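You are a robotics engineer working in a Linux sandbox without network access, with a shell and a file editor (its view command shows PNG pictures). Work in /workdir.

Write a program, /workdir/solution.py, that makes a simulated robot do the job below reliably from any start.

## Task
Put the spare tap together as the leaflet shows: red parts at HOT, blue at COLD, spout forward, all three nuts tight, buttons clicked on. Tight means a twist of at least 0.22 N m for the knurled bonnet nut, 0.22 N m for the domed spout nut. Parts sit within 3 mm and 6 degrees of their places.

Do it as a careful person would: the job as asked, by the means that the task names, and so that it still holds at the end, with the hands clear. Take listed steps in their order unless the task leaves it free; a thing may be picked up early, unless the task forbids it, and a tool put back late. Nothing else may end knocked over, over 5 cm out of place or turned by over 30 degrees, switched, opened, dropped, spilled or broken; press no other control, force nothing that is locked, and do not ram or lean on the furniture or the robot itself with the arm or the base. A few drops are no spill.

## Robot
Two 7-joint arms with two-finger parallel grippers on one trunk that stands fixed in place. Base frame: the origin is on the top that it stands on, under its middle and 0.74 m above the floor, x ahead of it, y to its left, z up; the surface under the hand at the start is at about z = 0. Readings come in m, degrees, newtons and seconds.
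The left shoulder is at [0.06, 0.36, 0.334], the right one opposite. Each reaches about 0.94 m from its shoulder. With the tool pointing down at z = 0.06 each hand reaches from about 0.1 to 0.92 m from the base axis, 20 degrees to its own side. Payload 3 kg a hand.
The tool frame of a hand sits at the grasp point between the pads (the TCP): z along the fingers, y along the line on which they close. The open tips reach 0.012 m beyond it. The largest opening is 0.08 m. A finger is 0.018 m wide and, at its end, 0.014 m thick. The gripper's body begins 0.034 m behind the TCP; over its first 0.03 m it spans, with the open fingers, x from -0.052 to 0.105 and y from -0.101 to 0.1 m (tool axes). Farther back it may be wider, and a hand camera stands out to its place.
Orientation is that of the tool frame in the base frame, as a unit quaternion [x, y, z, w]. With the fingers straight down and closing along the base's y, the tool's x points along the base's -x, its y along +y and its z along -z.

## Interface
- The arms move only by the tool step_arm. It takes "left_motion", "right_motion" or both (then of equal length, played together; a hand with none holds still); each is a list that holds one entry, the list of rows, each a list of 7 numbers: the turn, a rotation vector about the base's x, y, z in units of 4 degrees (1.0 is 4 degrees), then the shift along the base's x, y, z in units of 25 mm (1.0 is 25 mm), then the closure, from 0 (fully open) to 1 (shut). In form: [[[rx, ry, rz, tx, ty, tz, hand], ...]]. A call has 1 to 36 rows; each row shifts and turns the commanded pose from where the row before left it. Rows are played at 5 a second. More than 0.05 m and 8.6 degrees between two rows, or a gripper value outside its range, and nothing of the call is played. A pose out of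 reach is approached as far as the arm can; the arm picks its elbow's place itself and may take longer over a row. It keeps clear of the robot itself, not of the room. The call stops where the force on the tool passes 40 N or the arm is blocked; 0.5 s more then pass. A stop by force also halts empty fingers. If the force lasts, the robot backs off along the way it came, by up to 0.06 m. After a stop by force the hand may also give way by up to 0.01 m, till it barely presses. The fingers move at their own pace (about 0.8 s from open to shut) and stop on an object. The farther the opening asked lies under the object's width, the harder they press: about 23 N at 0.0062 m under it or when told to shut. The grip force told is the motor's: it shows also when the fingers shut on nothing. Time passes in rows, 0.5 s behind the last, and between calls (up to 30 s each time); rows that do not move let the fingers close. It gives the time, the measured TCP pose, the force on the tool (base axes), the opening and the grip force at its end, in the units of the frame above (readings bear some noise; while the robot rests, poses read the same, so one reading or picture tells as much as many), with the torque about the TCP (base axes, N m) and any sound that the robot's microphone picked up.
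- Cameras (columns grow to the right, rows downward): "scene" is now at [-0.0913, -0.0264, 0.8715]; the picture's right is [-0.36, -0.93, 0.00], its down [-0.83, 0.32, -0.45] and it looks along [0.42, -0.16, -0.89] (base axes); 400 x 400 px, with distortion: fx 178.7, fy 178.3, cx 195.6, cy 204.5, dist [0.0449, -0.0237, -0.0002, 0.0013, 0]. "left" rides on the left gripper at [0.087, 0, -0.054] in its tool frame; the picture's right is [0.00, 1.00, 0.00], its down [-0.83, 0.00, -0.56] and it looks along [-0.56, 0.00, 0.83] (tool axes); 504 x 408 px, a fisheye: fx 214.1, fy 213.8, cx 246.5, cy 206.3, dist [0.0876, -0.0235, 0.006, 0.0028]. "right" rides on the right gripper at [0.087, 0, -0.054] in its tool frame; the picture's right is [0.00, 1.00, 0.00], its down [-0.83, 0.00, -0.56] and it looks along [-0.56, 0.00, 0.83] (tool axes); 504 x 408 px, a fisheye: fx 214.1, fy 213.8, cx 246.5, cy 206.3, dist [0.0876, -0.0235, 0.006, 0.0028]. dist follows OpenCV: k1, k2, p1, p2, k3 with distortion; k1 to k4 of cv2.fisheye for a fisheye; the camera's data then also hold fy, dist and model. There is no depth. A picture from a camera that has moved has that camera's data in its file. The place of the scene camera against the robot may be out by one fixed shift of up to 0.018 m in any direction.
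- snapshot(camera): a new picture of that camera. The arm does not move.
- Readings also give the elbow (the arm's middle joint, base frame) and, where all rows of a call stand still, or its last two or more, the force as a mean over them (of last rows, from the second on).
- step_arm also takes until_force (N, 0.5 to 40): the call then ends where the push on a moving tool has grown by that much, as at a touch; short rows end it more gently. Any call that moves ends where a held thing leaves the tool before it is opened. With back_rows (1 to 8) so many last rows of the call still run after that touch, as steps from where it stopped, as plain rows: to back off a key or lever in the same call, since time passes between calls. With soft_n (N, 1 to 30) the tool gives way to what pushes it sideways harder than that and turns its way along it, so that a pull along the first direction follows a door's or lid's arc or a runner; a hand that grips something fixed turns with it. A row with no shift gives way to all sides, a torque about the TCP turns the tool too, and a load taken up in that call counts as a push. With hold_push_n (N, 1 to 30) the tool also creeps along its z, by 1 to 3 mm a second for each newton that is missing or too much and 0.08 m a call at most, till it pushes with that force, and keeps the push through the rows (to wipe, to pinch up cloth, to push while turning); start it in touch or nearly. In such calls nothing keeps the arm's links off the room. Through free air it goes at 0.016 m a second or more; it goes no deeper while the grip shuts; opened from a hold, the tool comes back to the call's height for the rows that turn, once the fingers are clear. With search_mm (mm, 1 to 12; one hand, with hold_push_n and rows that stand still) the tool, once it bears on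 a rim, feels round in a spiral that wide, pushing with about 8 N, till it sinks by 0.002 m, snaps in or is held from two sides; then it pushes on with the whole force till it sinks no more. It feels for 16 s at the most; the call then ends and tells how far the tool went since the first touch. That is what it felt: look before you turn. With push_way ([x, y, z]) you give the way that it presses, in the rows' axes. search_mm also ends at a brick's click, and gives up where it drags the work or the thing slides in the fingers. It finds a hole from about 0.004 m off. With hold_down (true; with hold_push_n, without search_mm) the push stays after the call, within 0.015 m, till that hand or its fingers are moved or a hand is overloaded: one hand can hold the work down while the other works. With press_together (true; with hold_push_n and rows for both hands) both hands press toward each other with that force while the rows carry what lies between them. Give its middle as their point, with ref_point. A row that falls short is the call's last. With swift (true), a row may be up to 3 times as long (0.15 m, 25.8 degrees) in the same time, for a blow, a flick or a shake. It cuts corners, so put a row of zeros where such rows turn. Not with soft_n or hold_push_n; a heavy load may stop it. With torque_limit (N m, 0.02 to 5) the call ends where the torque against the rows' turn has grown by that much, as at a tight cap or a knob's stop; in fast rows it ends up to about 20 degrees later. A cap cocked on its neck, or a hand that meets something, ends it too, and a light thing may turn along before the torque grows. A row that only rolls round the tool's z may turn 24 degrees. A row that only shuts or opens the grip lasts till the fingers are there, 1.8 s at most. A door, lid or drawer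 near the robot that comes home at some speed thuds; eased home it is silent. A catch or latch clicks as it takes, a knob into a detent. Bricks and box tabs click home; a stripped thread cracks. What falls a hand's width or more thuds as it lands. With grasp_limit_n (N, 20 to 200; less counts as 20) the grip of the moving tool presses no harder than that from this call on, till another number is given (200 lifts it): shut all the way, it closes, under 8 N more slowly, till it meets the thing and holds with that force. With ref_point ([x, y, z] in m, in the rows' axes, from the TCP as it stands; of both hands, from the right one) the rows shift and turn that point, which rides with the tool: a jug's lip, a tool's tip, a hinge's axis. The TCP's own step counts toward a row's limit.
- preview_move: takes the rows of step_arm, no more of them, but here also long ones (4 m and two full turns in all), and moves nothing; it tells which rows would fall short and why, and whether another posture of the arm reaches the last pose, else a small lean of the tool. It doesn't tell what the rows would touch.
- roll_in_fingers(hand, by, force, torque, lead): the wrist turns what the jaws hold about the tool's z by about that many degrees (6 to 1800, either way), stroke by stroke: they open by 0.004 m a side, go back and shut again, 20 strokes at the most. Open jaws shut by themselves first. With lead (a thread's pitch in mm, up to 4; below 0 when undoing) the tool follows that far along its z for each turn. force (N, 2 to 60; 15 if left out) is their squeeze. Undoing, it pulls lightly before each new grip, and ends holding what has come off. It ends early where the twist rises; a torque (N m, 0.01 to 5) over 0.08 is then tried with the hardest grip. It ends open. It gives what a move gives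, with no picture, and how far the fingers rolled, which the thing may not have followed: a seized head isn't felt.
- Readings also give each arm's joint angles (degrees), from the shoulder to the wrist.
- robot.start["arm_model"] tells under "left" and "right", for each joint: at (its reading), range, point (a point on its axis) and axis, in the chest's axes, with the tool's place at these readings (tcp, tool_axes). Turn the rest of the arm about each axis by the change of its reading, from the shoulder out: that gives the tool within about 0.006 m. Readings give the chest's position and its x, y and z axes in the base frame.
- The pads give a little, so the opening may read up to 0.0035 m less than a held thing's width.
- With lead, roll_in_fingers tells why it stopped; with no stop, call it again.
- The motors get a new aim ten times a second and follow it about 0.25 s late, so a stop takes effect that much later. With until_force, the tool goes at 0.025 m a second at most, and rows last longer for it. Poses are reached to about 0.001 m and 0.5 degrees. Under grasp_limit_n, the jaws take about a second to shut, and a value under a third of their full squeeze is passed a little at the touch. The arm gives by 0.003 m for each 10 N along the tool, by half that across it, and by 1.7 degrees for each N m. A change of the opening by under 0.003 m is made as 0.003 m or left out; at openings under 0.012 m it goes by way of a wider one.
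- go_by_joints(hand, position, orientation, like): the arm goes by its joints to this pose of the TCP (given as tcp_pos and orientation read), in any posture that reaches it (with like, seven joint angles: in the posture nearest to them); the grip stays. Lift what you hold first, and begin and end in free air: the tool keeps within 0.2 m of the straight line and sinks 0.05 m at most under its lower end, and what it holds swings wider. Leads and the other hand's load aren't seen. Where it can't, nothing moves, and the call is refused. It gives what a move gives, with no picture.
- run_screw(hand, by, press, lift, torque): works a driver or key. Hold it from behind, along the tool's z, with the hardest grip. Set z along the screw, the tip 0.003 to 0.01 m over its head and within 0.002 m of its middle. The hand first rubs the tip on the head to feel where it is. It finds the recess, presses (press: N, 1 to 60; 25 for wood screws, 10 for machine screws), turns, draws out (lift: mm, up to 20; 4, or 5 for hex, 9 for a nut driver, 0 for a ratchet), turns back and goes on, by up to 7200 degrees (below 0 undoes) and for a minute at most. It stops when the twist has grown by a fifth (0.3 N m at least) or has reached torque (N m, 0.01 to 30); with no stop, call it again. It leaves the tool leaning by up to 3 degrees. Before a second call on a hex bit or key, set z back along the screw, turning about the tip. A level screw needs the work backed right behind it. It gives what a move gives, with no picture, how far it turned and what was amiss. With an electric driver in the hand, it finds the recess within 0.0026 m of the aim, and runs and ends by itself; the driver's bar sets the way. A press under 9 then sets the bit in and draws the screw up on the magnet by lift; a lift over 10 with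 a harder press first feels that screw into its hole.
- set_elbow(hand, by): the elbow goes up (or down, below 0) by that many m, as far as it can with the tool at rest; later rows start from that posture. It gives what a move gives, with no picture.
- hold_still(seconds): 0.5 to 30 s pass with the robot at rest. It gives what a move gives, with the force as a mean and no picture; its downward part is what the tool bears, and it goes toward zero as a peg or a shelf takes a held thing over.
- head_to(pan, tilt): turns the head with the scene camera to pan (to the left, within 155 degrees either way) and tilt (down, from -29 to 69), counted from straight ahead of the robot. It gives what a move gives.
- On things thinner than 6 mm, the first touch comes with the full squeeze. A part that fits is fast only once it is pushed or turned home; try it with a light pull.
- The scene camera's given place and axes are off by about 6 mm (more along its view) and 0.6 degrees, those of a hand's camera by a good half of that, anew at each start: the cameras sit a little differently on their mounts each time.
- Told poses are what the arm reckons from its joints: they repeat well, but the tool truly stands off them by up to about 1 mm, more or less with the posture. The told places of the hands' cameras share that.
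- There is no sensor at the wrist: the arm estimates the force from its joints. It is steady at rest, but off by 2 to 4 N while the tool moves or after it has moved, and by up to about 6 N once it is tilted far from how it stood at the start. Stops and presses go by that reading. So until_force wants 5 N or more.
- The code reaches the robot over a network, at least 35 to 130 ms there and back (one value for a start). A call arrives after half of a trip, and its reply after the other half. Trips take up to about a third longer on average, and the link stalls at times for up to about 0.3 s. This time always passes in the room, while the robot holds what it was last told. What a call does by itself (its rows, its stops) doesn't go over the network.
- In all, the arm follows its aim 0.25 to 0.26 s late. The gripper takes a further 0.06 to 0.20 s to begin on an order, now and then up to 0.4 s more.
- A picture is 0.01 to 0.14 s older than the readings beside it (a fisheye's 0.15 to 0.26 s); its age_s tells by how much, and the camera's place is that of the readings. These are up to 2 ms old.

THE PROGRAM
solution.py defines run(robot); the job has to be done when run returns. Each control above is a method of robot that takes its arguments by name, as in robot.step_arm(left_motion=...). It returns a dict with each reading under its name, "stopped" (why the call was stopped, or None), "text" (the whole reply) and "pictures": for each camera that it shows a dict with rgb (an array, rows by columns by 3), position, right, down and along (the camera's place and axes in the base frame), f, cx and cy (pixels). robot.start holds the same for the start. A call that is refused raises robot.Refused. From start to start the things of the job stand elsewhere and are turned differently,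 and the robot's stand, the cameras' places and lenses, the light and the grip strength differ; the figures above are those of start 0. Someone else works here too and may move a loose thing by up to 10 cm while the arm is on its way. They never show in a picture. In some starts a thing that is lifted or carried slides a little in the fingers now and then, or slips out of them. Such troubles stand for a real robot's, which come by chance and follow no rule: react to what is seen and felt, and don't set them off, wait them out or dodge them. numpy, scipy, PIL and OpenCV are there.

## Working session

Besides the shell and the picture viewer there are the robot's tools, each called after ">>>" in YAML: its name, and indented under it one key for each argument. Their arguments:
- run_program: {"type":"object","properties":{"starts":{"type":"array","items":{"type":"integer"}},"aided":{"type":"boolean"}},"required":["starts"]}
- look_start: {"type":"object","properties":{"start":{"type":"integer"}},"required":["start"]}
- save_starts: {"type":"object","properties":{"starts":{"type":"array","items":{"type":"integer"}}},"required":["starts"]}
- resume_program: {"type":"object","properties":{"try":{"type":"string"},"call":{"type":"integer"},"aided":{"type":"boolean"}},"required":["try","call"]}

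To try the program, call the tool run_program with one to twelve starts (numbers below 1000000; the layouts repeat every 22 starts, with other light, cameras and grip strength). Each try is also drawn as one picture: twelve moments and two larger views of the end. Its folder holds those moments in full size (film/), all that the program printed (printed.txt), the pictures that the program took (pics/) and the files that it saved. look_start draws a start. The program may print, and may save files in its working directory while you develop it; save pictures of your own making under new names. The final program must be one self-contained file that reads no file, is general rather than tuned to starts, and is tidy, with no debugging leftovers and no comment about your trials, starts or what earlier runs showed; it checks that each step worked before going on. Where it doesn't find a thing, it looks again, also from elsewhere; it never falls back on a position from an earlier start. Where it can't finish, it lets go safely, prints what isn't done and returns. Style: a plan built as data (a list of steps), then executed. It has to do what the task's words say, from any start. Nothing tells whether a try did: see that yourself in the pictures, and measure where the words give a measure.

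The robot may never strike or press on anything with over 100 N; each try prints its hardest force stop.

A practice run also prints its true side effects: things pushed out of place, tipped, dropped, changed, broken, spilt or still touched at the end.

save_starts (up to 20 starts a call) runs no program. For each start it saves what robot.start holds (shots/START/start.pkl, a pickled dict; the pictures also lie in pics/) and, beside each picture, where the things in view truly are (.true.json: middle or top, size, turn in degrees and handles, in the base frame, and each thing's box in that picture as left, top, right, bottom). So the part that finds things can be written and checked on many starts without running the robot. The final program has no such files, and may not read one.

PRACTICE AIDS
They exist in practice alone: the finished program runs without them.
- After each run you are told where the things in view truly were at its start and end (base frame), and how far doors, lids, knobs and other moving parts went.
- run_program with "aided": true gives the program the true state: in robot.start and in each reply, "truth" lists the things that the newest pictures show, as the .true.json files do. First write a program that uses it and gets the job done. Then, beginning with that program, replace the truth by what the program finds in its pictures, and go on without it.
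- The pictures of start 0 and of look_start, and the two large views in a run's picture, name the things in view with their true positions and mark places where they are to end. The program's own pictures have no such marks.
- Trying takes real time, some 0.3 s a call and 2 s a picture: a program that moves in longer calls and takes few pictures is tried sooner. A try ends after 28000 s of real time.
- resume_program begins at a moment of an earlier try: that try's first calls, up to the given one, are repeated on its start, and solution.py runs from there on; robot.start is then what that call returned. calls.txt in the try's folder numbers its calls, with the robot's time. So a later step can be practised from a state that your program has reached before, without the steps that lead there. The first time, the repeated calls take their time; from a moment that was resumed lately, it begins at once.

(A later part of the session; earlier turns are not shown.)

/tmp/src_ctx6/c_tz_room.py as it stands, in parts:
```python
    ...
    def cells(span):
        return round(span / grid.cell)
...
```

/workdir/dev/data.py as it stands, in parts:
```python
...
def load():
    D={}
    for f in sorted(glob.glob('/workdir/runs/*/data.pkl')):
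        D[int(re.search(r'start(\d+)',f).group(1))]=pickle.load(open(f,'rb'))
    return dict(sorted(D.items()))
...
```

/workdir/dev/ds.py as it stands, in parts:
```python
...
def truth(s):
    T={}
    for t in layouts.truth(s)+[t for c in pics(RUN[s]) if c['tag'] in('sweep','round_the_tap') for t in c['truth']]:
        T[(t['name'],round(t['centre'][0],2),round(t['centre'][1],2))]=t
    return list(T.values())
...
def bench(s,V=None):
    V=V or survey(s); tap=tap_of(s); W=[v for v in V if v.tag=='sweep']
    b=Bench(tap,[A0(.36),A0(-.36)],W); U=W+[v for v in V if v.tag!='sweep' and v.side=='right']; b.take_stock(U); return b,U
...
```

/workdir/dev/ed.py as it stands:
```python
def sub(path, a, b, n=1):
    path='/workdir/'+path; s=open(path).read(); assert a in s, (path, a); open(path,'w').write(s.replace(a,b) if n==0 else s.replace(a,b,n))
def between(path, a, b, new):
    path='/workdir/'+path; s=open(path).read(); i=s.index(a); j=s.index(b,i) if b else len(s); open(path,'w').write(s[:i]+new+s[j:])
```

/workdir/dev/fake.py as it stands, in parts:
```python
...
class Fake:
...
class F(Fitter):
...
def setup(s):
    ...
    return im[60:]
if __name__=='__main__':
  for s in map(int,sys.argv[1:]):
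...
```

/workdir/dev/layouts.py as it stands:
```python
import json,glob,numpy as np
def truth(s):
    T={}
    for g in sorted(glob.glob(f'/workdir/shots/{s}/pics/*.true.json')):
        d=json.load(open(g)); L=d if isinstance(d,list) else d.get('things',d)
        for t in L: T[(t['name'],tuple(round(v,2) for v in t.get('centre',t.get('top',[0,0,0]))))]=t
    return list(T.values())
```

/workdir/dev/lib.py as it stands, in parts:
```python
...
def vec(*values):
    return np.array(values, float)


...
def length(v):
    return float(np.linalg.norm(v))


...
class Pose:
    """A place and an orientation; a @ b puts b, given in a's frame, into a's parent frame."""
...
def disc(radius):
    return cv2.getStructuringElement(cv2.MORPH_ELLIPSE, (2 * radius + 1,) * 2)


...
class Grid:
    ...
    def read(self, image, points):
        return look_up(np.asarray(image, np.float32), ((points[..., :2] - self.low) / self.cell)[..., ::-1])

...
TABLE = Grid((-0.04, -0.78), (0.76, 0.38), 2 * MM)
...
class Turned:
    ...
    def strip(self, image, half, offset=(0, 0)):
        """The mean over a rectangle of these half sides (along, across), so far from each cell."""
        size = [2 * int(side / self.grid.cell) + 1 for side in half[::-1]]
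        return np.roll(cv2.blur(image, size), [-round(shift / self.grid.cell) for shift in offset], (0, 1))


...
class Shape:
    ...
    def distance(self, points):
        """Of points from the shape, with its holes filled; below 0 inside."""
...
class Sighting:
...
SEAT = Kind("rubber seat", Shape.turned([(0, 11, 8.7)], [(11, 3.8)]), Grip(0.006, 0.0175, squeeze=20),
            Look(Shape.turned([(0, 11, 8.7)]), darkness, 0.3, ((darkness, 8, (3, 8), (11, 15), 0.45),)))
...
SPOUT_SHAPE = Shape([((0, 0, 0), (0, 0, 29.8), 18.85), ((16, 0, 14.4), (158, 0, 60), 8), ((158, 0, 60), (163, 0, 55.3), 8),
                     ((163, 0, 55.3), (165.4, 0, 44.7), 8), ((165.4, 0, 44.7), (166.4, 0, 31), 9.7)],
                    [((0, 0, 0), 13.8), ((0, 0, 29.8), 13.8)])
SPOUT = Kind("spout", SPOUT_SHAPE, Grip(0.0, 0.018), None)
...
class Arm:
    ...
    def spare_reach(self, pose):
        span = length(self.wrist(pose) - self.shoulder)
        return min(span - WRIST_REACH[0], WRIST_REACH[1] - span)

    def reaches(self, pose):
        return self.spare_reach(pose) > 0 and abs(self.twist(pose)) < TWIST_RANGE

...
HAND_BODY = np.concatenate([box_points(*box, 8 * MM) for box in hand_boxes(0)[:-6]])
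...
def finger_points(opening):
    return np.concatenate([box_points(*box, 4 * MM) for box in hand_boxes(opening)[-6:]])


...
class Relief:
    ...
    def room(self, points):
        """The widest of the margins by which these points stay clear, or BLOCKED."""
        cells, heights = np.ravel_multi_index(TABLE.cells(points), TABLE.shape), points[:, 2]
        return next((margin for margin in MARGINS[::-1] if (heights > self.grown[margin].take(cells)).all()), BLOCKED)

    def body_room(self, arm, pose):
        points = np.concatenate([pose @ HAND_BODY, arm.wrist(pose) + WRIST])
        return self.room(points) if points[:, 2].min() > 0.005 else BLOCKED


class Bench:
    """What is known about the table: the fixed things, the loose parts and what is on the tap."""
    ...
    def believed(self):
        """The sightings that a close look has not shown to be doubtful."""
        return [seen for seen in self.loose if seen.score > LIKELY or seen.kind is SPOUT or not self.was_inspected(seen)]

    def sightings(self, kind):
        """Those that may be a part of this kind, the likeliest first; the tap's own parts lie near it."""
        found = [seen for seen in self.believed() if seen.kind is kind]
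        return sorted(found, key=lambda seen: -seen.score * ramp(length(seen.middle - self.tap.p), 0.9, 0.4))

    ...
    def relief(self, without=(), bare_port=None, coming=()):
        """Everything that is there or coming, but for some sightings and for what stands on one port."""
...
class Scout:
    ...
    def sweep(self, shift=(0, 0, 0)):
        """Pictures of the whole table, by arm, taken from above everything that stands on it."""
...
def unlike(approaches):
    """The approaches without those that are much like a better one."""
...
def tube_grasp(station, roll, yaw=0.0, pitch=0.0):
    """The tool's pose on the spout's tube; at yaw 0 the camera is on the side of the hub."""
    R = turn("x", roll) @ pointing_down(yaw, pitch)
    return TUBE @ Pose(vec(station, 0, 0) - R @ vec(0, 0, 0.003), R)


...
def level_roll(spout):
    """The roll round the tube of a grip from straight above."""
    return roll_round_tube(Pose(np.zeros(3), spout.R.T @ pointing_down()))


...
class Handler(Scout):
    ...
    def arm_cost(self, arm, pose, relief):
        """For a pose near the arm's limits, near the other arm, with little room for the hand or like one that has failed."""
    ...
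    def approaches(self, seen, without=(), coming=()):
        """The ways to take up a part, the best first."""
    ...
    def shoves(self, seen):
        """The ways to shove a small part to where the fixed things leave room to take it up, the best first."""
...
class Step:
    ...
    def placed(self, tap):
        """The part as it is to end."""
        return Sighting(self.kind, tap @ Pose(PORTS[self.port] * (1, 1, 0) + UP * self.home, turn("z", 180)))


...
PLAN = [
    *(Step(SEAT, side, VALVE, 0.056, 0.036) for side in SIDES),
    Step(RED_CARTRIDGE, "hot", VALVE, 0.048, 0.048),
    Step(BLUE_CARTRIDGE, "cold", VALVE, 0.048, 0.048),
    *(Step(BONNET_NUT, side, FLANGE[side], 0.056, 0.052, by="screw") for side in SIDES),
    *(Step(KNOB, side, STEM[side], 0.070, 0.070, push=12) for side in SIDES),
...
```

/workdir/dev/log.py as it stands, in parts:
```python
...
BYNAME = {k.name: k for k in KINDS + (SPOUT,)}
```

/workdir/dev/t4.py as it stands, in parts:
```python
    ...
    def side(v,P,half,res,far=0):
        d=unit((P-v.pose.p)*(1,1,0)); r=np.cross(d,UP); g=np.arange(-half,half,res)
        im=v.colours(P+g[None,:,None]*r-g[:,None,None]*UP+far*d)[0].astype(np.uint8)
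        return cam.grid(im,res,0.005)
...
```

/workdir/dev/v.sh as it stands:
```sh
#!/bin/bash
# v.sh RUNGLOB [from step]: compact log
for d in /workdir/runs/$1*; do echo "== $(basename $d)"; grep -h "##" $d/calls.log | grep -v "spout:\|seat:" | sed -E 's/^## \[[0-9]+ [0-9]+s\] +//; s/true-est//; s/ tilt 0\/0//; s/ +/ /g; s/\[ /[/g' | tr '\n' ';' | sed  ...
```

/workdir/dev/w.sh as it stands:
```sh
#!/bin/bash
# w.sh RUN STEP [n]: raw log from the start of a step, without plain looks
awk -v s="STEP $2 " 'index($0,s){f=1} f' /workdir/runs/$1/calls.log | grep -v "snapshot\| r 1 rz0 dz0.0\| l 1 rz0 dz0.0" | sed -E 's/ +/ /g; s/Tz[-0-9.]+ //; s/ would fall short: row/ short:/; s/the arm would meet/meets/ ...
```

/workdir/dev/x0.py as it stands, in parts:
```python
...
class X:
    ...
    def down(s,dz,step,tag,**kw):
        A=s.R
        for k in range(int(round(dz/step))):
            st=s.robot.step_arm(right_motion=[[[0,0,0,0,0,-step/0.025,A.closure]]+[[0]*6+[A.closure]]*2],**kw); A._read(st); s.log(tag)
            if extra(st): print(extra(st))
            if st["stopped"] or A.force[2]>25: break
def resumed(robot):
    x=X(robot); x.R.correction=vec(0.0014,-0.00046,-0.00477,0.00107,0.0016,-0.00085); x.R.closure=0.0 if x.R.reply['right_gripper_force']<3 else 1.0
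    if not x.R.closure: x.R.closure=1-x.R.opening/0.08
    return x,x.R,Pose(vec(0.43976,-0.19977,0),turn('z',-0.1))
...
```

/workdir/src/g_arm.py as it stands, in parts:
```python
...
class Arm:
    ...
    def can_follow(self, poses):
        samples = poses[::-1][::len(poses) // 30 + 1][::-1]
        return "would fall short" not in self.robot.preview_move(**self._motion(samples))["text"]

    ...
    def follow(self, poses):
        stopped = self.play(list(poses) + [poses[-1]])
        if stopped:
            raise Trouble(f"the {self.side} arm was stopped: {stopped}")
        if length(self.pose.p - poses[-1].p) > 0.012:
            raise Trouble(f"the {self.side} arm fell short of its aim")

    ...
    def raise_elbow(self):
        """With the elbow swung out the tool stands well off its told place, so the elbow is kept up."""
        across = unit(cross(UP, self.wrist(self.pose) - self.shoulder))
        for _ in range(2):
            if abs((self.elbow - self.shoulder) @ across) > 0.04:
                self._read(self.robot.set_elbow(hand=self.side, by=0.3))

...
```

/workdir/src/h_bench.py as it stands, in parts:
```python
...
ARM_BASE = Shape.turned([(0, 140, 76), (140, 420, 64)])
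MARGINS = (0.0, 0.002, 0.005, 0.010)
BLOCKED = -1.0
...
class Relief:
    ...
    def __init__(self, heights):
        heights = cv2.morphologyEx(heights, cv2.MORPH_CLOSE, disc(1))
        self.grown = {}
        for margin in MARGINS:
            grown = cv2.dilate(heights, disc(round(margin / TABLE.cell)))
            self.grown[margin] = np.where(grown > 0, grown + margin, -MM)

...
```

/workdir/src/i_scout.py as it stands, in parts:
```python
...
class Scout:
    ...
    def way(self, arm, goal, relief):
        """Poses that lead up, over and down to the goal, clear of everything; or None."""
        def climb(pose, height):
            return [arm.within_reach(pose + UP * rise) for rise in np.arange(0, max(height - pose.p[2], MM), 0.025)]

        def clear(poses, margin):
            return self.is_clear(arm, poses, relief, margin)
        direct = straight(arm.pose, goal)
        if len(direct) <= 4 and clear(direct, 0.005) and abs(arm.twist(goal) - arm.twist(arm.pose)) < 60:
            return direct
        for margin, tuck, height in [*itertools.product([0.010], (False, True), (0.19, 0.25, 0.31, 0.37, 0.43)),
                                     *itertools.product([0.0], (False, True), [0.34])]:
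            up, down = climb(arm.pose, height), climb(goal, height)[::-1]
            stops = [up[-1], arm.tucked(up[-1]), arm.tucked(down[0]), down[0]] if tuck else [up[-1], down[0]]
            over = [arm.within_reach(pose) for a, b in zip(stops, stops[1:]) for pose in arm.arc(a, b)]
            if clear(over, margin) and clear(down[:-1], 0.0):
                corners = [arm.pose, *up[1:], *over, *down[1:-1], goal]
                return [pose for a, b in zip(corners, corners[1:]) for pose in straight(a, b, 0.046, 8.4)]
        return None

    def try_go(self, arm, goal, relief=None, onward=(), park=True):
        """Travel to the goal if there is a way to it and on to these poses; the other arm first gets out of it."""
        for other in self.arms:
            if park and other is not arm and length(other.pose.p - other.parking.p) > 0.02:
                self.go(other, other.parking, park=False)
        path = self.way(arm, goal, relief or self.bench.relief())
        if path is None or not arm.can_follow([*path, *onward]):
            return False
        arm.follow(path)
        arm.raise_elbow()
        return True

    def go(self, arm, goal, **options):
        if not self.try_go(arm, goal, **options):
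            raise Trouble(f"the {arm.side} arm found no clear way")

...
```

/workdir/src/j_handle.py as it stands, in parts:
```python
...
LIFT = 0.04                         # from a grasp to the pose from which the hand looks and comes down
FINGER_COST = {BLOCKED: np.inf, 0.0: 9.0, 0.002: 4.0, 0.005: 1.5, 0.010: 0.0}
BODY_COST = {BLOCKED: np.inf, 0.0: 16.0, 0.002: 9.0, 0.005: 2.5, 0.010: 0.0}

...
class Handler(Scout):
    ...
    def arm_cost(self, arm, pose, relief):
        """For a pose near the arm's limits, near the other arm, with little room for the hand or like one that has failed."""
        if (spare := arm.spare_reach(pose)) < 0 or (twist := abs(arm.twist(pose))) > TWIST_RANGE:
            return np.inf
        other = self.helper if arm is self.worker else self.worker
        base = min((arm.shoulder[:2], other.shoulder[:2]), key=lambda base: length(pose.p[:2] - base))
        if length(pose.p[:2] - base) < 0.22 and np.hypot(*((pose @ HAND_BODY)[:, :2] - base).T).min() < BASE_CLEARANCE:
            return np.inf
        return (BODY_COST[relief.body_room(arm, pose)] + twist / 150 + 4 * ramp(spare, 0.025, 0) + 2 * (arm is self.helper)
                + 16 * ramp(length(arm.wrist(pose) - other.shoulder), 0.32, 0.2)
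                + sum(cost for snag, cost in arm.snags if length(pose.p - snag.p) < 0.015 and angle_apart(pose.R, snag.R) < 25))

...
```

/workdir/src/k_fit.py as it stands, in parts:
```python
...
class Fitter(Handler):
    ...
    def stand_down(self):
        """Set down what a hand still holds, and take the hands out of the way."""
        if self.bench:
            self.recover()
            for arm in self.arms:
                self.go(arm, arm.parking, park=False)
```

View /tmp/m.png

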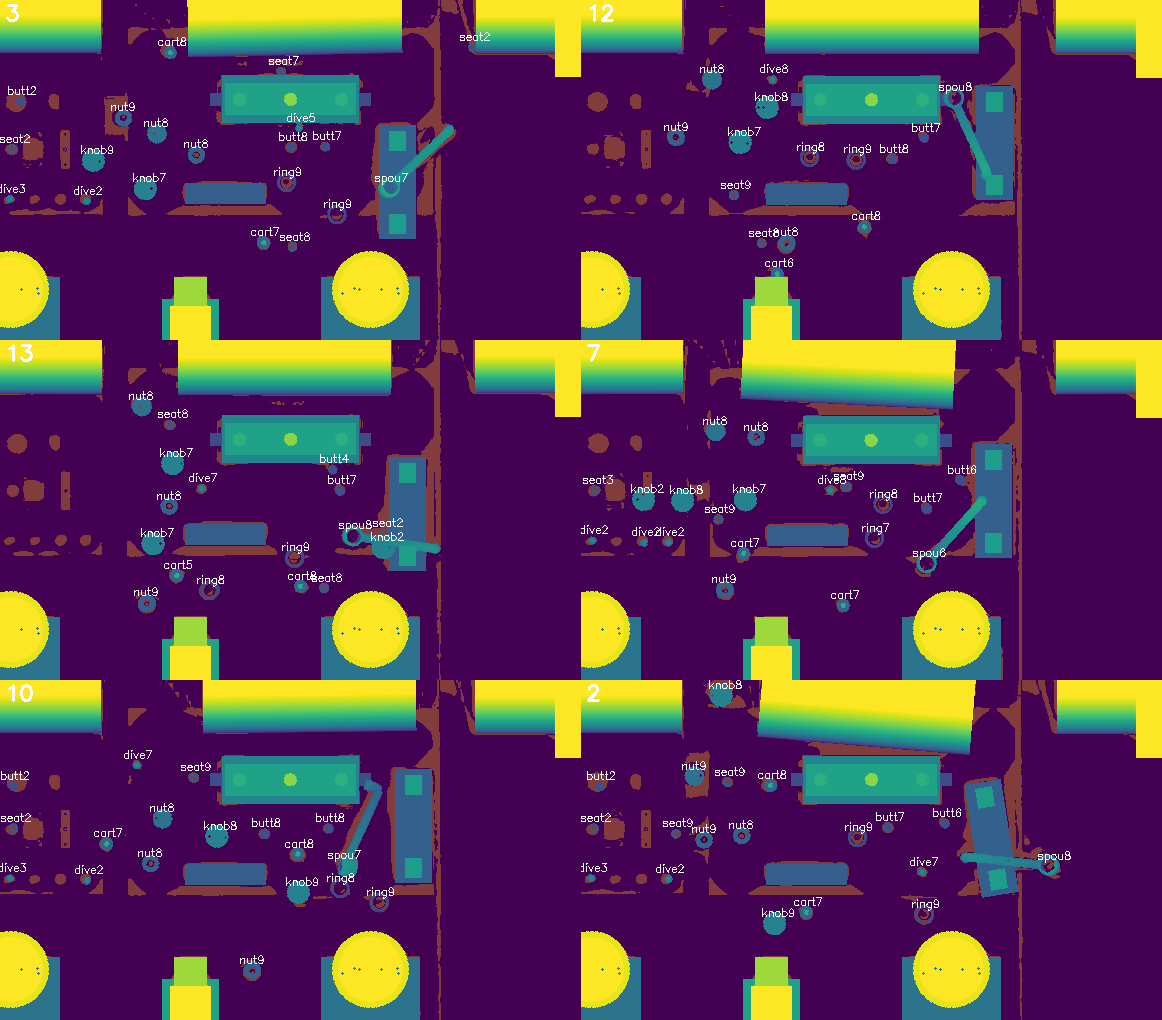

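```bash
cd /workdir/dev; export OMP_NUM_THREADS=1 OPENBLAS_NUM_THREADS=1; cat ../src/c_tz_room.py; cat > t61.py <<'E'
from fake import *
f=setup(3); b=f.bench
s=[x for x in b.loose if x.kind is SEAT and abs(x.pose.p[0]-.49)<.03][0]; print(s.pose.p,b.tap.p)
i,j=TABLE.cells(s.pose.p); print((b.fixtures[i-30:i+50:2,j]*1000).round())
A=f.approaches(s); print(len(A),[(round(a.cost),a.arm.side) for a in A[:8]])
f.assembled=[st.placed(b.tap) for st in PLAN]
A=f.shoves(s); print(len(A),[(round(a.cost),a.arm.side,a.shove) for a in A[:8]])
import ds
print([(t['name'],t['centre'],t.get('size')) for t in ds.truth(3) if 'seat' in t['name'] or 'leaf' in t['name'] or 'tap' in t['name']])
E
python t61.py; /workdir/dev/v.sh 034_start3 | head -5 | cut -c1-600
```

```text
# ---------------------------------------------------------------- the things that stand about

SPOUT_REST = ((-113, -36, 0), (113, 36, 14)), ((-102, -16, 14), (-64, 16, 46)), ((64, -16, 14), (102, 16, 46))
CARTRIDGE_HOLDER = (((-80, -20, 0), (80, 20, 13)),)
LEAFLET_SLOPE, LEAFLET_HEIGHT = 2.0, 0.27


def wood(rgb):
    r, g, b = np.moveaxis(rgb, -1, 0) + 6
    return ramp(r / b, 1.15, 1.5) * ramp(r / g, 1.05, 1.2)


def paper(rgb):
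    r, g, b = np.moveaxis(rgb, -1, 0) + 6
    return ramp(b / r, 1.3, 1.17) * ramp(g / r, 0.84, 0.9) * ramp(g / r, 1.17, 1.1)


def find_board(views, grid, boxes, known):
    """The frame of a wooden board, whose first box is its plate, or None."""
    half = vec(*boxes[0][1]) * MM
    brown, *edge = fuse(views, grid, half[2], lambda layer: [wood(layer.rgb), *layer.edge], 3)
    best = 0.15, None
    for yaw in range(0, 180, 3):
        turned, (cos, sin) = Turned(grid, yaw), turn("z", 2 * yaw)[:2, 0]
        facing, plate = turned.of(np.float32(edge[0] * cos + edge[1] * sin)), turned.of(brown * ~known)
        sides = [-turned.strip(facing, (half[0], 0.002), (0, side * half[1])).clip(-1, 0) for side in (1, -1)]
        ends = sum(turned.strip(facing, (0.002, half[1]), (side * half[0], 0)) for side in (1, -1)).clip(0, 2) / 2
        inside, share = turned.strip(plate, half[:2]), np.prod(half[:2] / (half[:2] + 0.01))
        round_it = (turned.strip(plate, half[:2] + 0.01) - share * inside) / (1 - share)
        score = turned.back(np.float32(np.cbrt(sides[0] * sides[1] * ends) * inside ** 2 * (1.2 - round_it)))
        if score.max() > best[0]:
            best = score.max(), Pose(vec(*grid.xy.reshape(-1, 2)[score.argmax()], 0), turn("z", yaw))
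    return best[1]


def leaflet_heights(views, grid, known):
    """Heights of the leaflets: sheets that lean back from a straight white edge on the table."""
    def cells(span):
        return round(span / grid.cell)
    tone, white = fuse(views, grid, 0.0, lambda layer: [whiteness(layer.rgb) - 4, paper(layer.rgb)], 2)
    rise = np.roll(tone, -cells(0.004), 0) - np.roll(tone, cells(0.004), 0)
    edge = (rise > 0.18) & (np.roll(white, -cells(0.004), 0) > 0.75)
    edge = ndimage.binary_opening(ndimage.maximum_filter(edge, (3, 1)), np.ones((1, cells(0.05))))
    sheet = ndimage.uniform_filter(white, (cells(0.1), cells(0.02)))
    foot = edge & (np.roll(sheet, -cells(0.05), 0) > 0.45) & ~known
    feet, count = ndimage.label(ndimage.binary_dilation(foot, np.ones((3, cells(0.04)))))
    heights = np.zeros(grid.shape)
    for label in range(1, count + 1):
        points = grid.xy[foot & (feet == label)]
        slope, offset = stats.siegelslopes(points[:, 0], points[:, 1])
        points = points[np.abs(points[:, 0] - offset - slope * points[:, 1]) < 0.005]
        slope, offset = np.polyfit(points[:, 1], points[:, 0], 1)
        back, along = unit(vec(1, -slope)), unit(vec(slope, 1))
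        beside = np.maximum((points @ along).min() - grid.xy @ along, grid.xy @ along - (points @ along).max())
        behind = (grid.xy - (offset, 0)) @ back + 0.002
        heights = np.maximum(heights, (beside < 0.002) * np.clip(behind * LEAFLET_SLOPE, 0, LEAFLET_HEIGHT))
    return heights


def clutter(views, grid):
    """From 0 to 1, how much each cell differs from the bare surface round it."""
    picture = np.dstack(fuse(views, grid, 0.006, lambda layer: np.moveaxis(layer.rgb, -1, 0), 3)).clip(0, 255)
    change = np.log(picture + 20) - np.log(cv2.medianBlur(picture.astype(np.uint8), 41) + 20.0)
    return ramp(np.abs(change).mean(-1) + np.ptp(change, axis=-1), 0.3, 0.5)


[ 0.5  -0.18  0.  ] [ 0.44 -0.2   0.  ]
[ 50.  50.  50.  50.  50.  50.  50.  50.  50.  50.  30.  30.  30.  30.   0.   0.   0.   0.   0.   0.   0.   0.   0.   0.   8.  16.  24.  32.  40.  48.  56.  64.  72.  80.  88.  96. 104. 112. 120.
 128.]
0 []
0 []
[('rubber valve seat', [0.145, -0.204, 0.006], [0.018, 0.018, 0.012]), ('rubber valve seat', [0.495, -0.181, 0.006], [0.018, 0.018, 0.012]), ('tap leaflet', [0.625, -0.207, 0.133], [0.42, 0.193, 0.265]), ('can opener leaflet', [0.629, 0.39, 0.133], [0.42, 0.193, 0.265])]
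== 034_start3
tap [440.5 -200.2 0. ] -0.11 [array([-7. , 4.3, -1.6, -2.9, 6.1, 2.8]), array([2.2, -0.1, 1.1, -4.5, 2.7, -5.9])];aside bearing ring;close bearing ring [210.2 -292.8] right lean40 0.95 moved [0.1 -0.5] [-0.3 0.3 0. ];held [1.1 0.3 0. ] op36.2;set aside bearing ring [280.1 -604.1 0. ];aside bearing ring;close bearing ring [274.4 -192.1] right lean10 0.95 moved [0.2 -1.5] [-0.5 1.7 -0. ];held [-0.5 2.6 -0. ] op36.7;set aside bearing ring [328. -108.2 0. ];
 0 rubber seat at HOT;close rubber seat [144.9 -203.9] left lean15 0.84 moved [0.7 -1.7] [-0.6 1.7 0. ];held [-0.6 1.7 1. ] tilt 2/0 op14.3;set aside rubber seat [167.9 68.1 -0. ];close rubber seat [167.9 68.1] right lean0 0.83 moved [0.6 0.6] [-0.6 0.3 0. ];held [-1.6 0.3 -1. ] op14.6;held [-0.5 0.8 0.3] op14.6;port [-0.1 -1.1];foot 0.8 [0.8 0. 0.2] ;done [-0.5 2.4 -0. ];
 1 rubber seat at COLD;aside domed nut;close domed nut [360.9 330.3] right lean0 None;scan [360.9 330.3 11. ];1 Trouble: the right arm was stopped: it fell short of its way @ carry_out:1838 > fetch:1633 > take:1488 > try_go:1248 > follow:1046;
 1 rubber seat at COLD;close rubber seat [340. 351.9] right lean0 None;scan [340. 351.9 5.3];close rubber seat [431.6 271.8] right lean0 0.46 moved [-3.5 2. ] no truth;1 Trouble: the hand met something over the rubber seat @ carry_out:1838 > fetch:1633 > take:1503;
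```

```bash
cd /workdir; dev/v.sh 043_start13 12 | cut -c1-900; dev/w.sh 043_start13 12 14 260; grep -h "preview" runs/043_start13/calls.log | sed -E 's/^[0-9]+ //; s/[0-9]+/N/g' | sort | uniq -c | sort -rn | head -5 | cut -c1-300
```

```text
== 043_start13
 12 spout on the post;scan [223.1 -387.8 15. ];TROUBLE no arm finds a way to the spout @ carry_out>fetch>take>come_down;
 12 spout on the post;TROUBLE no arm finds a way to the spout @ carry_out>fetch>take>come_down;
 12 spout on the post;TROUBLE no arm finds a way to the spout @ carry_out>fetch>take>come_down;
 12 spout on the post;TROUBLE no arm finds a way to the spout @ carry_out>fetch>take>come_down;
 12 spout on the post;TROUBLE no arm finds a way to the spout @ carry_out>fetch>take>come_down;
 12 spout on the post;TROUBLE no arm finds a way to the spout @ carry_out>fetch>take>come_down;end;

## [719 1071s] STEP 12 spout on the post
## [719 1071s] scan [ 223.1 -387.8 15. ]
721 1081 scan r 11 rz-13 dz-7.8 c0.00 [ 293.4 -314.8 142.3] F [-0.7 -3.2 -1.9] op79.9 gf0 
725 1088 scan r 30 rz-116 dz216.8 c0.00 [ 240.2 -672.4 359.8] F [-1.4 -1.2 -0.5] op79.9 gf0 
726 set_elbow {'hand': 'right', 'by': 0.3} []
727 set_elbow {'hand': 'right', 'by': 0.3} []
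728 preview_move {} ['left hand short: 24 (row 24: meets the other arm; short by 0.024 m and 1.0 degrees
729 preview_move {} ['left hand short: 23, 24, 25 (row 23: meets the other arm; short by 0.004 m and 0.0 degrees
730 preview_move {} ['left hand short: 23, 24, 25 (row 23: meets the other arm; short by 0.032 m and 2.0 degrees ALT
732 1094 scan r 14 rz30 dz-216.6 c0.00 [ 263.5 -473. 142.3] F [-3.2 -2.7 -3.4] op79.9 gf0 
736 1101 come_down r 15 rz-30 dz216.8 c0.00 [ 239.9 -672.2 359.7] F [-0.9 -1.1 -1.4] op79.9 gf0 
737 set_elbow {'hand': 'right', 'by': 0.3} []
738 set_elbow {'hand': 'right', 'by': 0.3} []
739 preview_move {} ['left hand short: 23 (row 23: meets the other arm; short by 0.011 m and 1.0 degrees ALT
      6 preview_move {} ['left hand would fall short: row N, N, N, N, N, N (row N: the arm would meet the other arm; short by N.N m and N.N degrees; another posture of the arm reaches the last pose)']
      6 preview_move {} ['left hand would fall short: row N (row N: the arm would meet the other arm; short by N.N m and N.N degrees; another posture of the arm reaches the last pose)']
      2 preview_move {} ['left hand would fall short: row N, N, N, N (row N: the arm would meet the other arm; short by N.N m and N.N degrees; no clear posture reaches the last pose from here; it does with the tool turn']
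      1 preview_move {} ['left hand would fall short: row N, N, N, N, N (row N: the arm would meet the other arm; short by N.N m and N.N degrees; another posture of the arm reaches the last pose)']
      1 preview_move {} ['left hand would fall short: row N, N, N (row N: the arm would meet the other arm; short by N.N m and N.N degrees; no clear posture reaches the last pose from here; it does with the tool turned b']
```

```bash
cd /workdir; dev/v.sh 043_start10 | cut -c1-1500 | head -4; grep -h "preview" runs/043_start10/calls.log | head -12 | cut -c1-260; echo; dev/v.sh 043_start7 12 | cut -c1-700 | head -3; grep -h "preview" runs/043_start7/calls.log | head -5 | cut -c1-260
```

```text
== 043_start10
tap [440. -199.8 0. ] 0.12 [array([-0.4, 0.5, 2. , 1.7, 4. , 8.9]), array([-1.7, 2.7, 1.3, -6.6, 4. , -6.1])];scan [342.8 351.9 5.3];scan [428.2 271.5 5.3];scan [338. -339.4 17.4];scan [712. -462. 0.];scan [712. 168. 0.];scan [712. 98. 0.];close spout [268.8 -300.2] right lean20 0.72 moved [0.3 -0.2] [0.1 -0.6 2.1] tilt 108/108 yaw -97.0/83;c13 unsuited;held [0.1 0.4 3.1] tilt 108/108 yaw -97.0/83 op17.5;pass right 190 stations 40.0 125.0 roll 83;TROUBLE the right arm found no clear way @ move_aside>set_aside>right_the_spout>hand_over>pass_spout>go;pass right 190 stations 40.0 125.0 roll 83;TROUBLE the right arm found no clear way @ recover>set_aside>right_the_spout>hand_over>pass_spout>go;pass right 190 stations 40.0 125.0 roll 83;TROUBLE the right arm found no clear way @ recover>set_aside>right_the_spout>hand_over>pass_spout>go;pass right 190 stations 40.0 125.0 roll 83;TROUBLE the right arm found no clear way @ recover>set_aside>right_the_spout>hand_over>pass_spout>go;pass right 190 stations 40.0 125.0 roll 83;TROUBLE the right arm found no clear way @ recover>set_aside>right_the_spout>hand_over>pass_spout>go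;pass right 190 stations 40.0 125.0 roll 83;TROUBLE the right arm found no clear way @ recover>set_aside>right_the_spout>hand_over>pass_spout>go;
 0 rubber seat at HOT;held [-101.9 -426.2 -123.1] tilt 90/105 yaw -37.0/197 op27.6;held [-101.6 -349.2 -43.1] tilt 90/105 yaw -37.0/197 op27.6;close rubber seat [444.4 -7. ] right lean10 0.90 moved [0.5 0.1] [0.1 -0.2 0. ];held [0.1 0.8 0. ] op14.1;held [-0. 0.5 0.6] tilt 1/0 op14.1;held [0.2 0.8 0.6] op14.1;port [0.1 -0.7];foot 0.1 [-0.2 2.2 0.7] ;done [0. 1.5 0. ];
 1 rubber seat at COLD;scan [642. -462. 0.];scan [52. 44. 0.];scan [498. -182. 0.];close rubber seat [298.5 -330.7] right lean20 0.90 moved [-0.3 0.1] [0.9 -0.4 0. ];held [1. 0.4 0. ] tilt 1/0 op14.3;held [1.3 0.5 0.6] op14.3;held [0.7 0.8 0.6] op14.3;port [-1. -0.1];foot 0.1 [2.9 1. 1.7] ;done [-0.3 -0.2 0. ];
96 preview_move {} ['right hand would fall short: row 16 (row 16: the arm would meet the other arm; short by 0.023 m and 2.0 degrees; no clear posture reaches the last pose from here; it does with the tool turned by [14.0']
97 preview_move {} ['right hand would fall short: row 16 (row 16: the arm would meet the other arm; short by 0.01 m and 1.0 degrees; no clear posture reaches the last pose from here; it does with the tool turned by [15.0,']
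173 preview_move {} ['right hand would fall short: row 28 (row 28: joint 5, 7 at its end (1 is at the shoulder); short by 0.006 m and 3.0 degrees; another posture of the arm reaches the last pose)']
175 preview_move {} ['right hand would fall short: row 27 (row 27: joint 5, 7 at its end (1 is at the shoulder); short by 0.006 m and 3.0 degrees; another posture of the arm reaches the last pose)']
177 preview_move {} ['right hand would fall short: row 26 (row 26: joint 5, 7 at its end (1 is at the shoulder); short by 0.006 m and 3.0 degrees; another posture of the arm reaches the last pose)']
179 preview_move {} ['right hand would fall short: row 25 (row 25: joint 5, 7 at its end (1 is at the shoulder); short by 0.006 m and 3.0 degrees; another posture of the arm reaches the last pose)']
180 preview_move {} ['right hand would fall short: row 25 (row 25: joint 5, 7 at its end (1 is at the shoulder); short by 0.006 m and 3.0 degrees; another posture of the arm reaches the last pose)']
181 preview_move {} ['right hand would fall short: row 25 (row 25: joint 5, 7 at its end (1 is at the shoulder); short by 0.006 m and 3.0 degrees; another posture of the arm reaches the last pose)']
230 preview_move {} ['right hand would fall short: row 3, 4 (row 3: the arm would meet the other arm; short by 0.008 m and 1.0 degrees; no clear posture reaches the last pose from here; it does with the tool turned by [-5.']
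448 preview_move {} ['right hand would fall short: row 17, 18, 19, 20, 21, 22, 23 (row 17: the arm would meet the other arm; short by 0.004 m and 6.0 degrees; no clear posture reaches the last pose from here; it does with ']
784 preview_move {} ['left hand would fall short: row 17, 18, 19, 20, 21 (row 17: the arm would meet the other arm; short by 0.077 m and 0.0 degrees; no clear posture reaches the last pose from here; it does with the tool ']
785 preview_move {} ['left hand would fall short: row 16, 17, 18, 19, 20, 21 (row 16: the arm would meet the other arm; short by 0.011 m and 1.0 degrees; another posture of the arm reaches the last pose)']

== 043_start7
 12 spout on the post;close spout [192. -308.6] left lean33 0.56 moved [-0.5 0.7] [0.5 -0.1 -0.5] tilt 5/5 yaw 48.0/48;c13 unsuited;held [0.5 -0.1 -0.5] tilt 5/5 yaw 47.0/48 op17.0;pass left 190 stations 69.0 114.0 roll 139;TROUBLE the right arm found no clear way @ fetch>set_aside>right_the_spout>hand_over>pass_spout>go;pass left 190 stations 69.0 114.0 roll 139;TROUBLE the right arm found no clear way @ recover>set_aside>right_the_spout>hand_over>pass_spout>go;pass left 190 stations 69.0 114.0 roll 139;TROUBLE the right arm found no clear way @ recover>set_aside>right_the_spout>hand_over>pass_spout>go;pass left 190 stations 69.0 114.0 roll 139;TROUBLE the right arm found no clear way @ rec

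690 preview_move {} ['right hand would fall short: row 20, 21, 22 (row 20: joint 4, 7 at its end (1 is at the shoulder); short by 0.018 m and 5.0 degrees; another posture of the arm reaches the last pose)']
695 preview_move {} ['right hand would fall short: row 20, 21, 22 (row 20: joint 4, 7 at its end (1 is at the shoulder); short by 0.022 m and 6.0 degrees; another posture of the arm reaches the last pose)']
700 preview_move {} ['right hand would fall short: row 20, 21, 22 (row 20: joint 4, 7 at its end (1 is at the shoulder); short by 0.018 m and 5.0 degrees; another posture of the arm reaches the last pose)']
705 preview_move {} ['right hand would fall short: row 20, 21, 22 (row 20: joint 4, 7 at its end (1 is at the shoulder); short by 0.022 m and 6.0 degrees; another posture of the arm reaches the last pose)']
710 preview_move {} ['right hand would fall short: row 20, 21, 22 (row 20: joint 4, 7 at its end (1 is at the shoulder); short by 0.021 m and 6.0 degrees; another posture of the arm reaches the last pose)']
```

```bash
cd /workdir/dev; export OMP_NUM_THREADS=1 OPENBLAS_NUM_THREADS=1; cat >> fake.py <<'E'
def resume(run,step):
    import glob,re
    d=glob.glob(f'/workdir/runs/{run}*')[0]; s=int(d.split('start')[-1])%22
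    f=F(Fake(pickle.load(open(f'/workdir/shots/{s}/start.pkl','rb')))); f.helper,f.worker=f.arms; f.sweep()
    st=pickle.load(open(f'{d}/state{step}.pkl','rb')); N=lambda L:[Sighting(BYNAME[n],Pose(p,R),sc) for n,p,R,sc in L]
    b=f.bench=Bench.__new__(Bench); b.tap=Pose(*st['tap']); b.fixtures=st['fixtures'].astype(np.float32); b.clutter=st['clutter'].astype(np.float32)
    b.top=st['top']; b.shown=st['shown'].astype(np.float32); b.inspected=st['inspected']; f.assembled=[s.placed(b.tap) for s in PLAN if s.by!='swivel']; b.loose,b.fitted=N(st['loose']),N(st['fitted'])
    return f
E
python - <<'E'
import re
t=open('/workdir/dev/fake.py').read()
i=t.index("if __name__"); j=t.index("def resume")
open('/workdir/dev/fake.py','w').write(t[:i]+t[j:]+t[i:j])
E
cat > t61.py <<'E'
from fake import *
f=resume('043_start13',12); b=f.bench
s=b.sightings(SPOUT)[0]; print(s.pose.p,s.pose@vec(.16,0,.06),level_roll(s.pose),[(x.kind.name,x.pose.p[:2],round(x.score,2)) for x in b.believed()])
A=f.approaches(s); print(len(A),[(round(a.cost),a.arm.side[0]) for a in unlike(A)])
rel=b.relief(without=[s]); arm=f.worker
for st in (.03,.05,.07,.09,.11,.13):
  for lean in (-40,-35,-30,30,35,40):
    o=''
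    for yaw in (0,180):
      for p in (-15,0,15,30,45):
        g=tube_grasp(st,level_roll(s.pose)+lean,yaw,p); P=s.pose@g
        o+= '-' if arm.spare_reach(P)<0 else 't' if not arm.reaches(P) else 's' if SPOUT_SHAPE.distance(g@HAND_BODY[::3]).min()<.004 else 'f' if rel.room(P@finger_points(.028))<0 else 'b' if rel.body_room(arm,P)<0 else 'B' if f.arm_cost(arm,P,rel)==np.inf else 'O'
      o+=' '
    if o.strip('- '): print(st,lean,o)
E
python t61.py
```

```text
[ 0.25 -0.32  0.01] [ 0.22 -0.49  0.03] 2.323997993280855 [('spout', array([ 0.25, -0.32]), 0.82), ('bearing ring', array([ 0.14, -0.04]), 0.93), ('domed nut', array([0.51, 0.1 ]), 0.88), ('rubber seat', array([ 0.54, -0.56]), 0.34), ('knob', array([ 0.21, -0.48]), 0.27), ('knob', array([ 0.24, -0.32]), 0.35)]
6 [(22, 'l'), (35, 'l')]
0.03 -40 ffftt fffss 
0.03 -35 ffftt fffss 
0.03 -30 fbbft bbfss 
0.05 -40 fffft fffss 
0.05 -35 ffffs fffss 
0.05 -30 ffffs fffss 
0.07 -40 sfffs fffss 
0.07 -35 sfffs fffss 
0.07 -30 sfffs fffss 
0.09 -40 sfffs ffffs 
0.09 -35 sfffs ffffs 
0.09 -30 sfffs ffffs 
0.11 -40 sffff ffffs 
0.11 -35 sffff ffffs 
0.11 -30 sffff ffffs 
0.13 -40 fffff ffffs 
0.13 -35 fffff ffffs 
0.13 -30 fffff ffffs 
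```

```bash
cd /workdir/dev; export OMP_NUM_THREADS=1 OPENBLAS_NUM_THREADS=1; sed -i 's/^A=f.approaches(s)/b.loose=[x for x in b.loose if x.score>.4]; A=f.approaches(s)/' t61.py; python t61.py | tail -n +2 | head -22; ls ../runs/043_start13/film; grep -n "spout\|rest" <(python - <<'E'
import sys; sys.path.insert(0,'/workdir/dev')
import ds
for t in ds.truth(13): print(t)
E
)
```

```text
6 [(20, 'l'), (33, 'l')]
0.03 -40 ffftt fffss 
0.03 -35 ffftt fffss 
0.03 -30 fbbft bbfss 
0.05 -40 fffft fffss 
0.05 -35 ffffs fffss 
0.05 -30 ffffs fffss 
0.07 -40 sfffs fffss 
0.07 -35 sfffs fffss 
0.07 -30 sfffs fffss 
0.09 -40 sfffs ffffs 
0.09 -35 sfffs ffffs 
0.09 -30 sfffs ffffs 
0.11 -40 sffff ffffs 
0.11 -35 sffff ffffs 
0.11 -30 sffff ffffs 
0.13 -40 fffff ffffs 
0.13 -35 fffff ffffs 
0.13 -30 fffff ffffs 
00_0s.png
01_35s.png
02_59s.png
03_105s.png
04_178s.png
05_267s.png
06_362s.png
07_503s.png
08_702s.png
09_912s.png
10_1012s.png
11_1138s.png
9:{'name': 'swivel spout', 'centre': [0.233, -0.406, 0.027], 'size': [0.038, 0.198, 0.072], 'yaw': -9.0, 'tilt': 13, 'foot_top_z': [-0.031, 0.084]}
14:{'name': 'domed spout nut', 'centre': [0.505, 0.097, 0.013], 'size': [0.038, 0.038, 0.026], 'yaw': 119.0, 'tilt': 0, 'foot_top_z': [0.0, 0.026]}
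16:{'name': 'spout rest', 'centre': [0.288, -0.432, 0.023], 'size': [0.072, 0.226, 0.046], 'yaw': -92.0, 'tilt': 0, 'foot_top_z': [0.0, 0.046]}
```

```bash
cd /workdir; grep -h "stopped" runs/0[3-4]*/calls.log | grep -o "stopped[^']*" | sed -E 's/[0-9.]+/N/g' | sort | uniq -c | sort -rn | head; for f in runs/0[2-4]*/calls.log; do grep -n -i "slip\|left the\|lost\|out of the" $f | sed "s|^|$(basename $(dirname $f)) |" | cut -c1-230; done | head -30
```

```text
    163 stopped in row N (right hand): the force on the tool change
    157 stopped in row N (right hand): the force on the tool changed
    137 stopped in row N (right hand): the torque grew by the amount
     28 stopped in row N (right hand): it sank and bears again, or i
     22 stopped in row N (right hand): the torque grew by the amoun
      8 stopped in row N (left hand): the force on the tool changed 
      7 stopped in row N (right hand): the force on the tool passed 
      6 stopped in row N (right hand): the held thing left the tool;
      4 stopped in row N (right hand): the force on the tool passed
      2 stopped: stopped in row N (right hand): the held thing left the tool; the commanded pose is now the measured one @ carry_out:N > fetch:N > take:N > move:N > follow:N
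034_start3 684:625 977 lower r 3 rz0 dz-23.0 c1.00  [ 442.1 -197.1  128.4] F [3.3 0.5 5.1] Tz-0.11 op19.2 gf29 ['stopped in row 3 (right hand): the held thing left the tool;'] 
034_start3 685:## [625 977s] 13 Trouble: the right arm was stopped: stopped in row 3 (right hand): the held thing left the tool; the commanded pose is now the measured one @ carry_out:1840 > lower:1772 > move:1051 > follow:1046
034_start5 348:319 503 take r 5 rz0 dz36.0 c1.00  [287.1 -70.7  65. ] F [ 0.1 -0.6  0.6] Tz-0.23 op6.5 gf0 ['stopped in row 5 (right hand): the held thing left the tool;'] 
034_start5 349:## [319 503s] 7 Trouble: the right arm was stopped: stopped in row 5 (right hand): the held thing left the tool; the commanded pose is now the measured one @ carry_out:1838 > fetch:1633 > take:1507 > move:1051 > fol
034_start5 651:592 931 take l 5 rz0 dz36.0 c1.00  [ 198.  -262.6   55.4] F [ 0.9 -0.8 -1.9] Tz-0.13 op5.9 gf0 ['stopped in row 5 (left hand): the held thing left the tool; '] 
034_start5 652:## [592 931s] 13 Trouble: the left arm was stopped: stopped in row 5 (left hand): the held thing left the tool; the commanded pose is now the measured one @ carry_out:1838 > fetch:1633 > take:1507 > move:1051 > foll
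039_start12 247:249 377 set_aside r 9 rz0 dz-34.0 c1.00 {'until_force': 6} [ 312.7 -641.2   53.8] F [ 0.7 -2.7 -0.7] Tz-0.11 op0.0 gf22 ['stopped in row 4 (right hand): the held thing left the tool;'] 
040_start5 124:135 217 take r 5 rz0 dz36.0 c1.00  [236.6 193.8  77.1] F [ 1.1 -2.8 -0.2] Tz-0.14 op0.0 gf18 ['stopped in row 5 (right hand): the held thing left the tool;'] 
040_start5 125:## [135 217s] 10 Trouble: the right arm was stopped: stopped in row 5 (right hand): the held thing left the tool; the commanded pose is now the measured one @ carry_out:1973 > fetch:1781 > take:1594 > move:1086 > fo
040_start5 282:282 406 take l 4 rz0 dz36.0 c1.00  [ 255.4 -305.9   73.8] F [ 0.5 -1.1 -2.6] Tz-0.09 op0.0 gf18 ['stopped in row 4 (left hand): the held thing left the tool; '] 
040_start5 283:## [282 406s] 12 Trouble: the left arm was stopped: stopped in row 4 (left hand): the held thing left the tool; the commanded pose is now the measured one @ carry_out:1973 > fetch:1781 > take:1594 > move:1086 > foll
042_start17 606:592 894 come_over r 18 rz-40 dz94.6 c1.00  [411.1  19.6 170.4] F [-0.1  0.4 -1.3] Tz-0.14 op0.0 gf0 ['heard: thud', 'stopped in row 7 (right hand): the held thing left the tool;'] 
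042_start17 607:## [592 894s] TROUBLE the right arm was stopped: stopped in row 7 (right hand): the held thing left the tool; th @ carry_out>come_over>try_go>follow
042_start17 925:883 1287 set_aside r 25 rz-60 dz0.0 c1.00  [253.7 120.3  61.5] F [-2.2 -0.8  2.1] Tz0.23 op0.0 gf25 ['stopped in row 24 (right hand): the held thing left the tool'] 
042_start17 926:## [883 1287s] TROUBLE the right arm was stopped: stopped in row 24 (right hand): the held thing left the tool; t @ carry_out>fetch>set_aside>try_go>follow
043_start11 549:546 819 sight_port r 5 rz0 dz-20.0 c1.00  [ 439.3 -501.3  174.2] F [-0.1 -0.7  0.6] Tz0.28 op0.0 gf20 ['heard: thud', 'stopped in row 4 (right hand): the held thing left the tool;'] 
043_start11 550:## [546 819s] TROUBLE the right arm was stopped: stopped in row 4 (right hand): the held thing left the tool; th @ carry_out>lower>sight_port>look_twice>follow
```

```bash
cd /workdir; cat dev/ed.py; cp -r src /tmp/src_ctx9; PYTHONPATH=dev python - <<'E'
from ed import *
H='src/h_bench.py'; J='src/j_handle.py'; I='src/i_scout.py'; K='src/k_fit.py'; D='src/d_parts.py'; G='src/g_arm.py'
# grazing margin
sub(H,'MARGINS = (0.0, 0.002, 0.005, 0.010)','GRAZE = -0.003      # a last resort, for a hand that feels its way\nMARGINS = (GRAZE, 0.0, 0.002, 0.005, 0.010)')
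sub(H,"grown = cv2.dilate(heights, disc(round(margin / TABLE.cell)))","grown = (cv2.dilate if margin > 0 else cv2.erode)(heights, disc(int(abs(margin) / TABLE.cell + 0.01)))")
sub(J,"FINGER_COST = {BLOCKED: np.inf, 0.0","FINGER_COST = {BLOCKED: np.inf, GRAZE: 24.0, 0.0")
sub(J,"BODY_COST = {BLOCKED: np.inf, 0.0","BODY_COST = {BLOCKED: np.inf, GRAZE: 32.0, 0.0")
sub(I,"if clear(over, margin) and clear(down[:-1], 0.0):","if clear(over, margin) and clear(down[:-1], 0.0 if margin else GRAZE):")
between(I,'    def try_go(','    def go(','''    def route(self, arm, goal, relief=None, onward=()):
        """A clear way to the goal that the arm can follow, and from there on to these poses; or None."""
        path = self.way(arm, goal, relief or self.bench.relief())
        return path if path and arm.can_follow([*path, *onward]) else None

    def park(self, arm):
        if length(arm.pose.p - arm.parking.p) > 0.02:
            self.go(arm, arm.parking, alone=False)

    def other(self, arm):
        return self.arms[1 - self.arms.index(arm)]

    def try_go(self, arm, goal, relief=None, onward=(), alone=True):
        """Travel to the goal if there is a route to it; the other arm first gets out of the way."""
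        if alone:
            self.park(self.other(arm))
        path = self.route(arm, goal, relief, onward)
        if path:
            arm.follow(path)
            arm.raise_elbow()
        return bool(path)

''')
sub(J,"        other = self.helper if arm is self.worker else self.worker\n","        other = self.other(arm)\n")
sub(K,"self.go(arm, arm.parking, park=False)","self.park(arm)")
E
grep -n "park=" src/*.py; sed -n '/def passes/,/def bare_spots/p' src/j_handle.py | head -3; grep -n "def go" -A3 src/i_scout.py
```

```text
def sub(path, a, b, n=1):
    path='/workdir/'+path; s=open(path).read(); assert a in s, (path, a); open(path,'w').write(s.replace(a,b) if n==0 else s.replace(a,b,n))
def between(path, a, b, new):
    path='/workdir/'+path; s=open(path).read(); i=s.index(a); j=s.index(b,i) if b else len(s); open(path,'w').write(s[:i]+new+s[j:])
src/j_handle.py:278:        self.go(giver, tube @ TUBE.inverse() @ giver.held.pose.inverse(), park=False)
src/j_handle.py:281:        self.go(taker, goal + goal.R[:, 2] * -0.13, park=False)
    def passes(self, giving, taker):
        """The grips in which the other hand can take the spout from this one, each as (cost, angle between the hands, grasp)."""
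        for apart, station in itertools.product(range(100, 191, 10), (0.04, 0.085, 0.1, 0.115, 0.125)):
69:    def go(self, arm, goal, **options):
70-        if not self.try_go(arm, goal, **options):
71-            raise Trouble(f"the {arm.side} arm found no clear way")
72-
```

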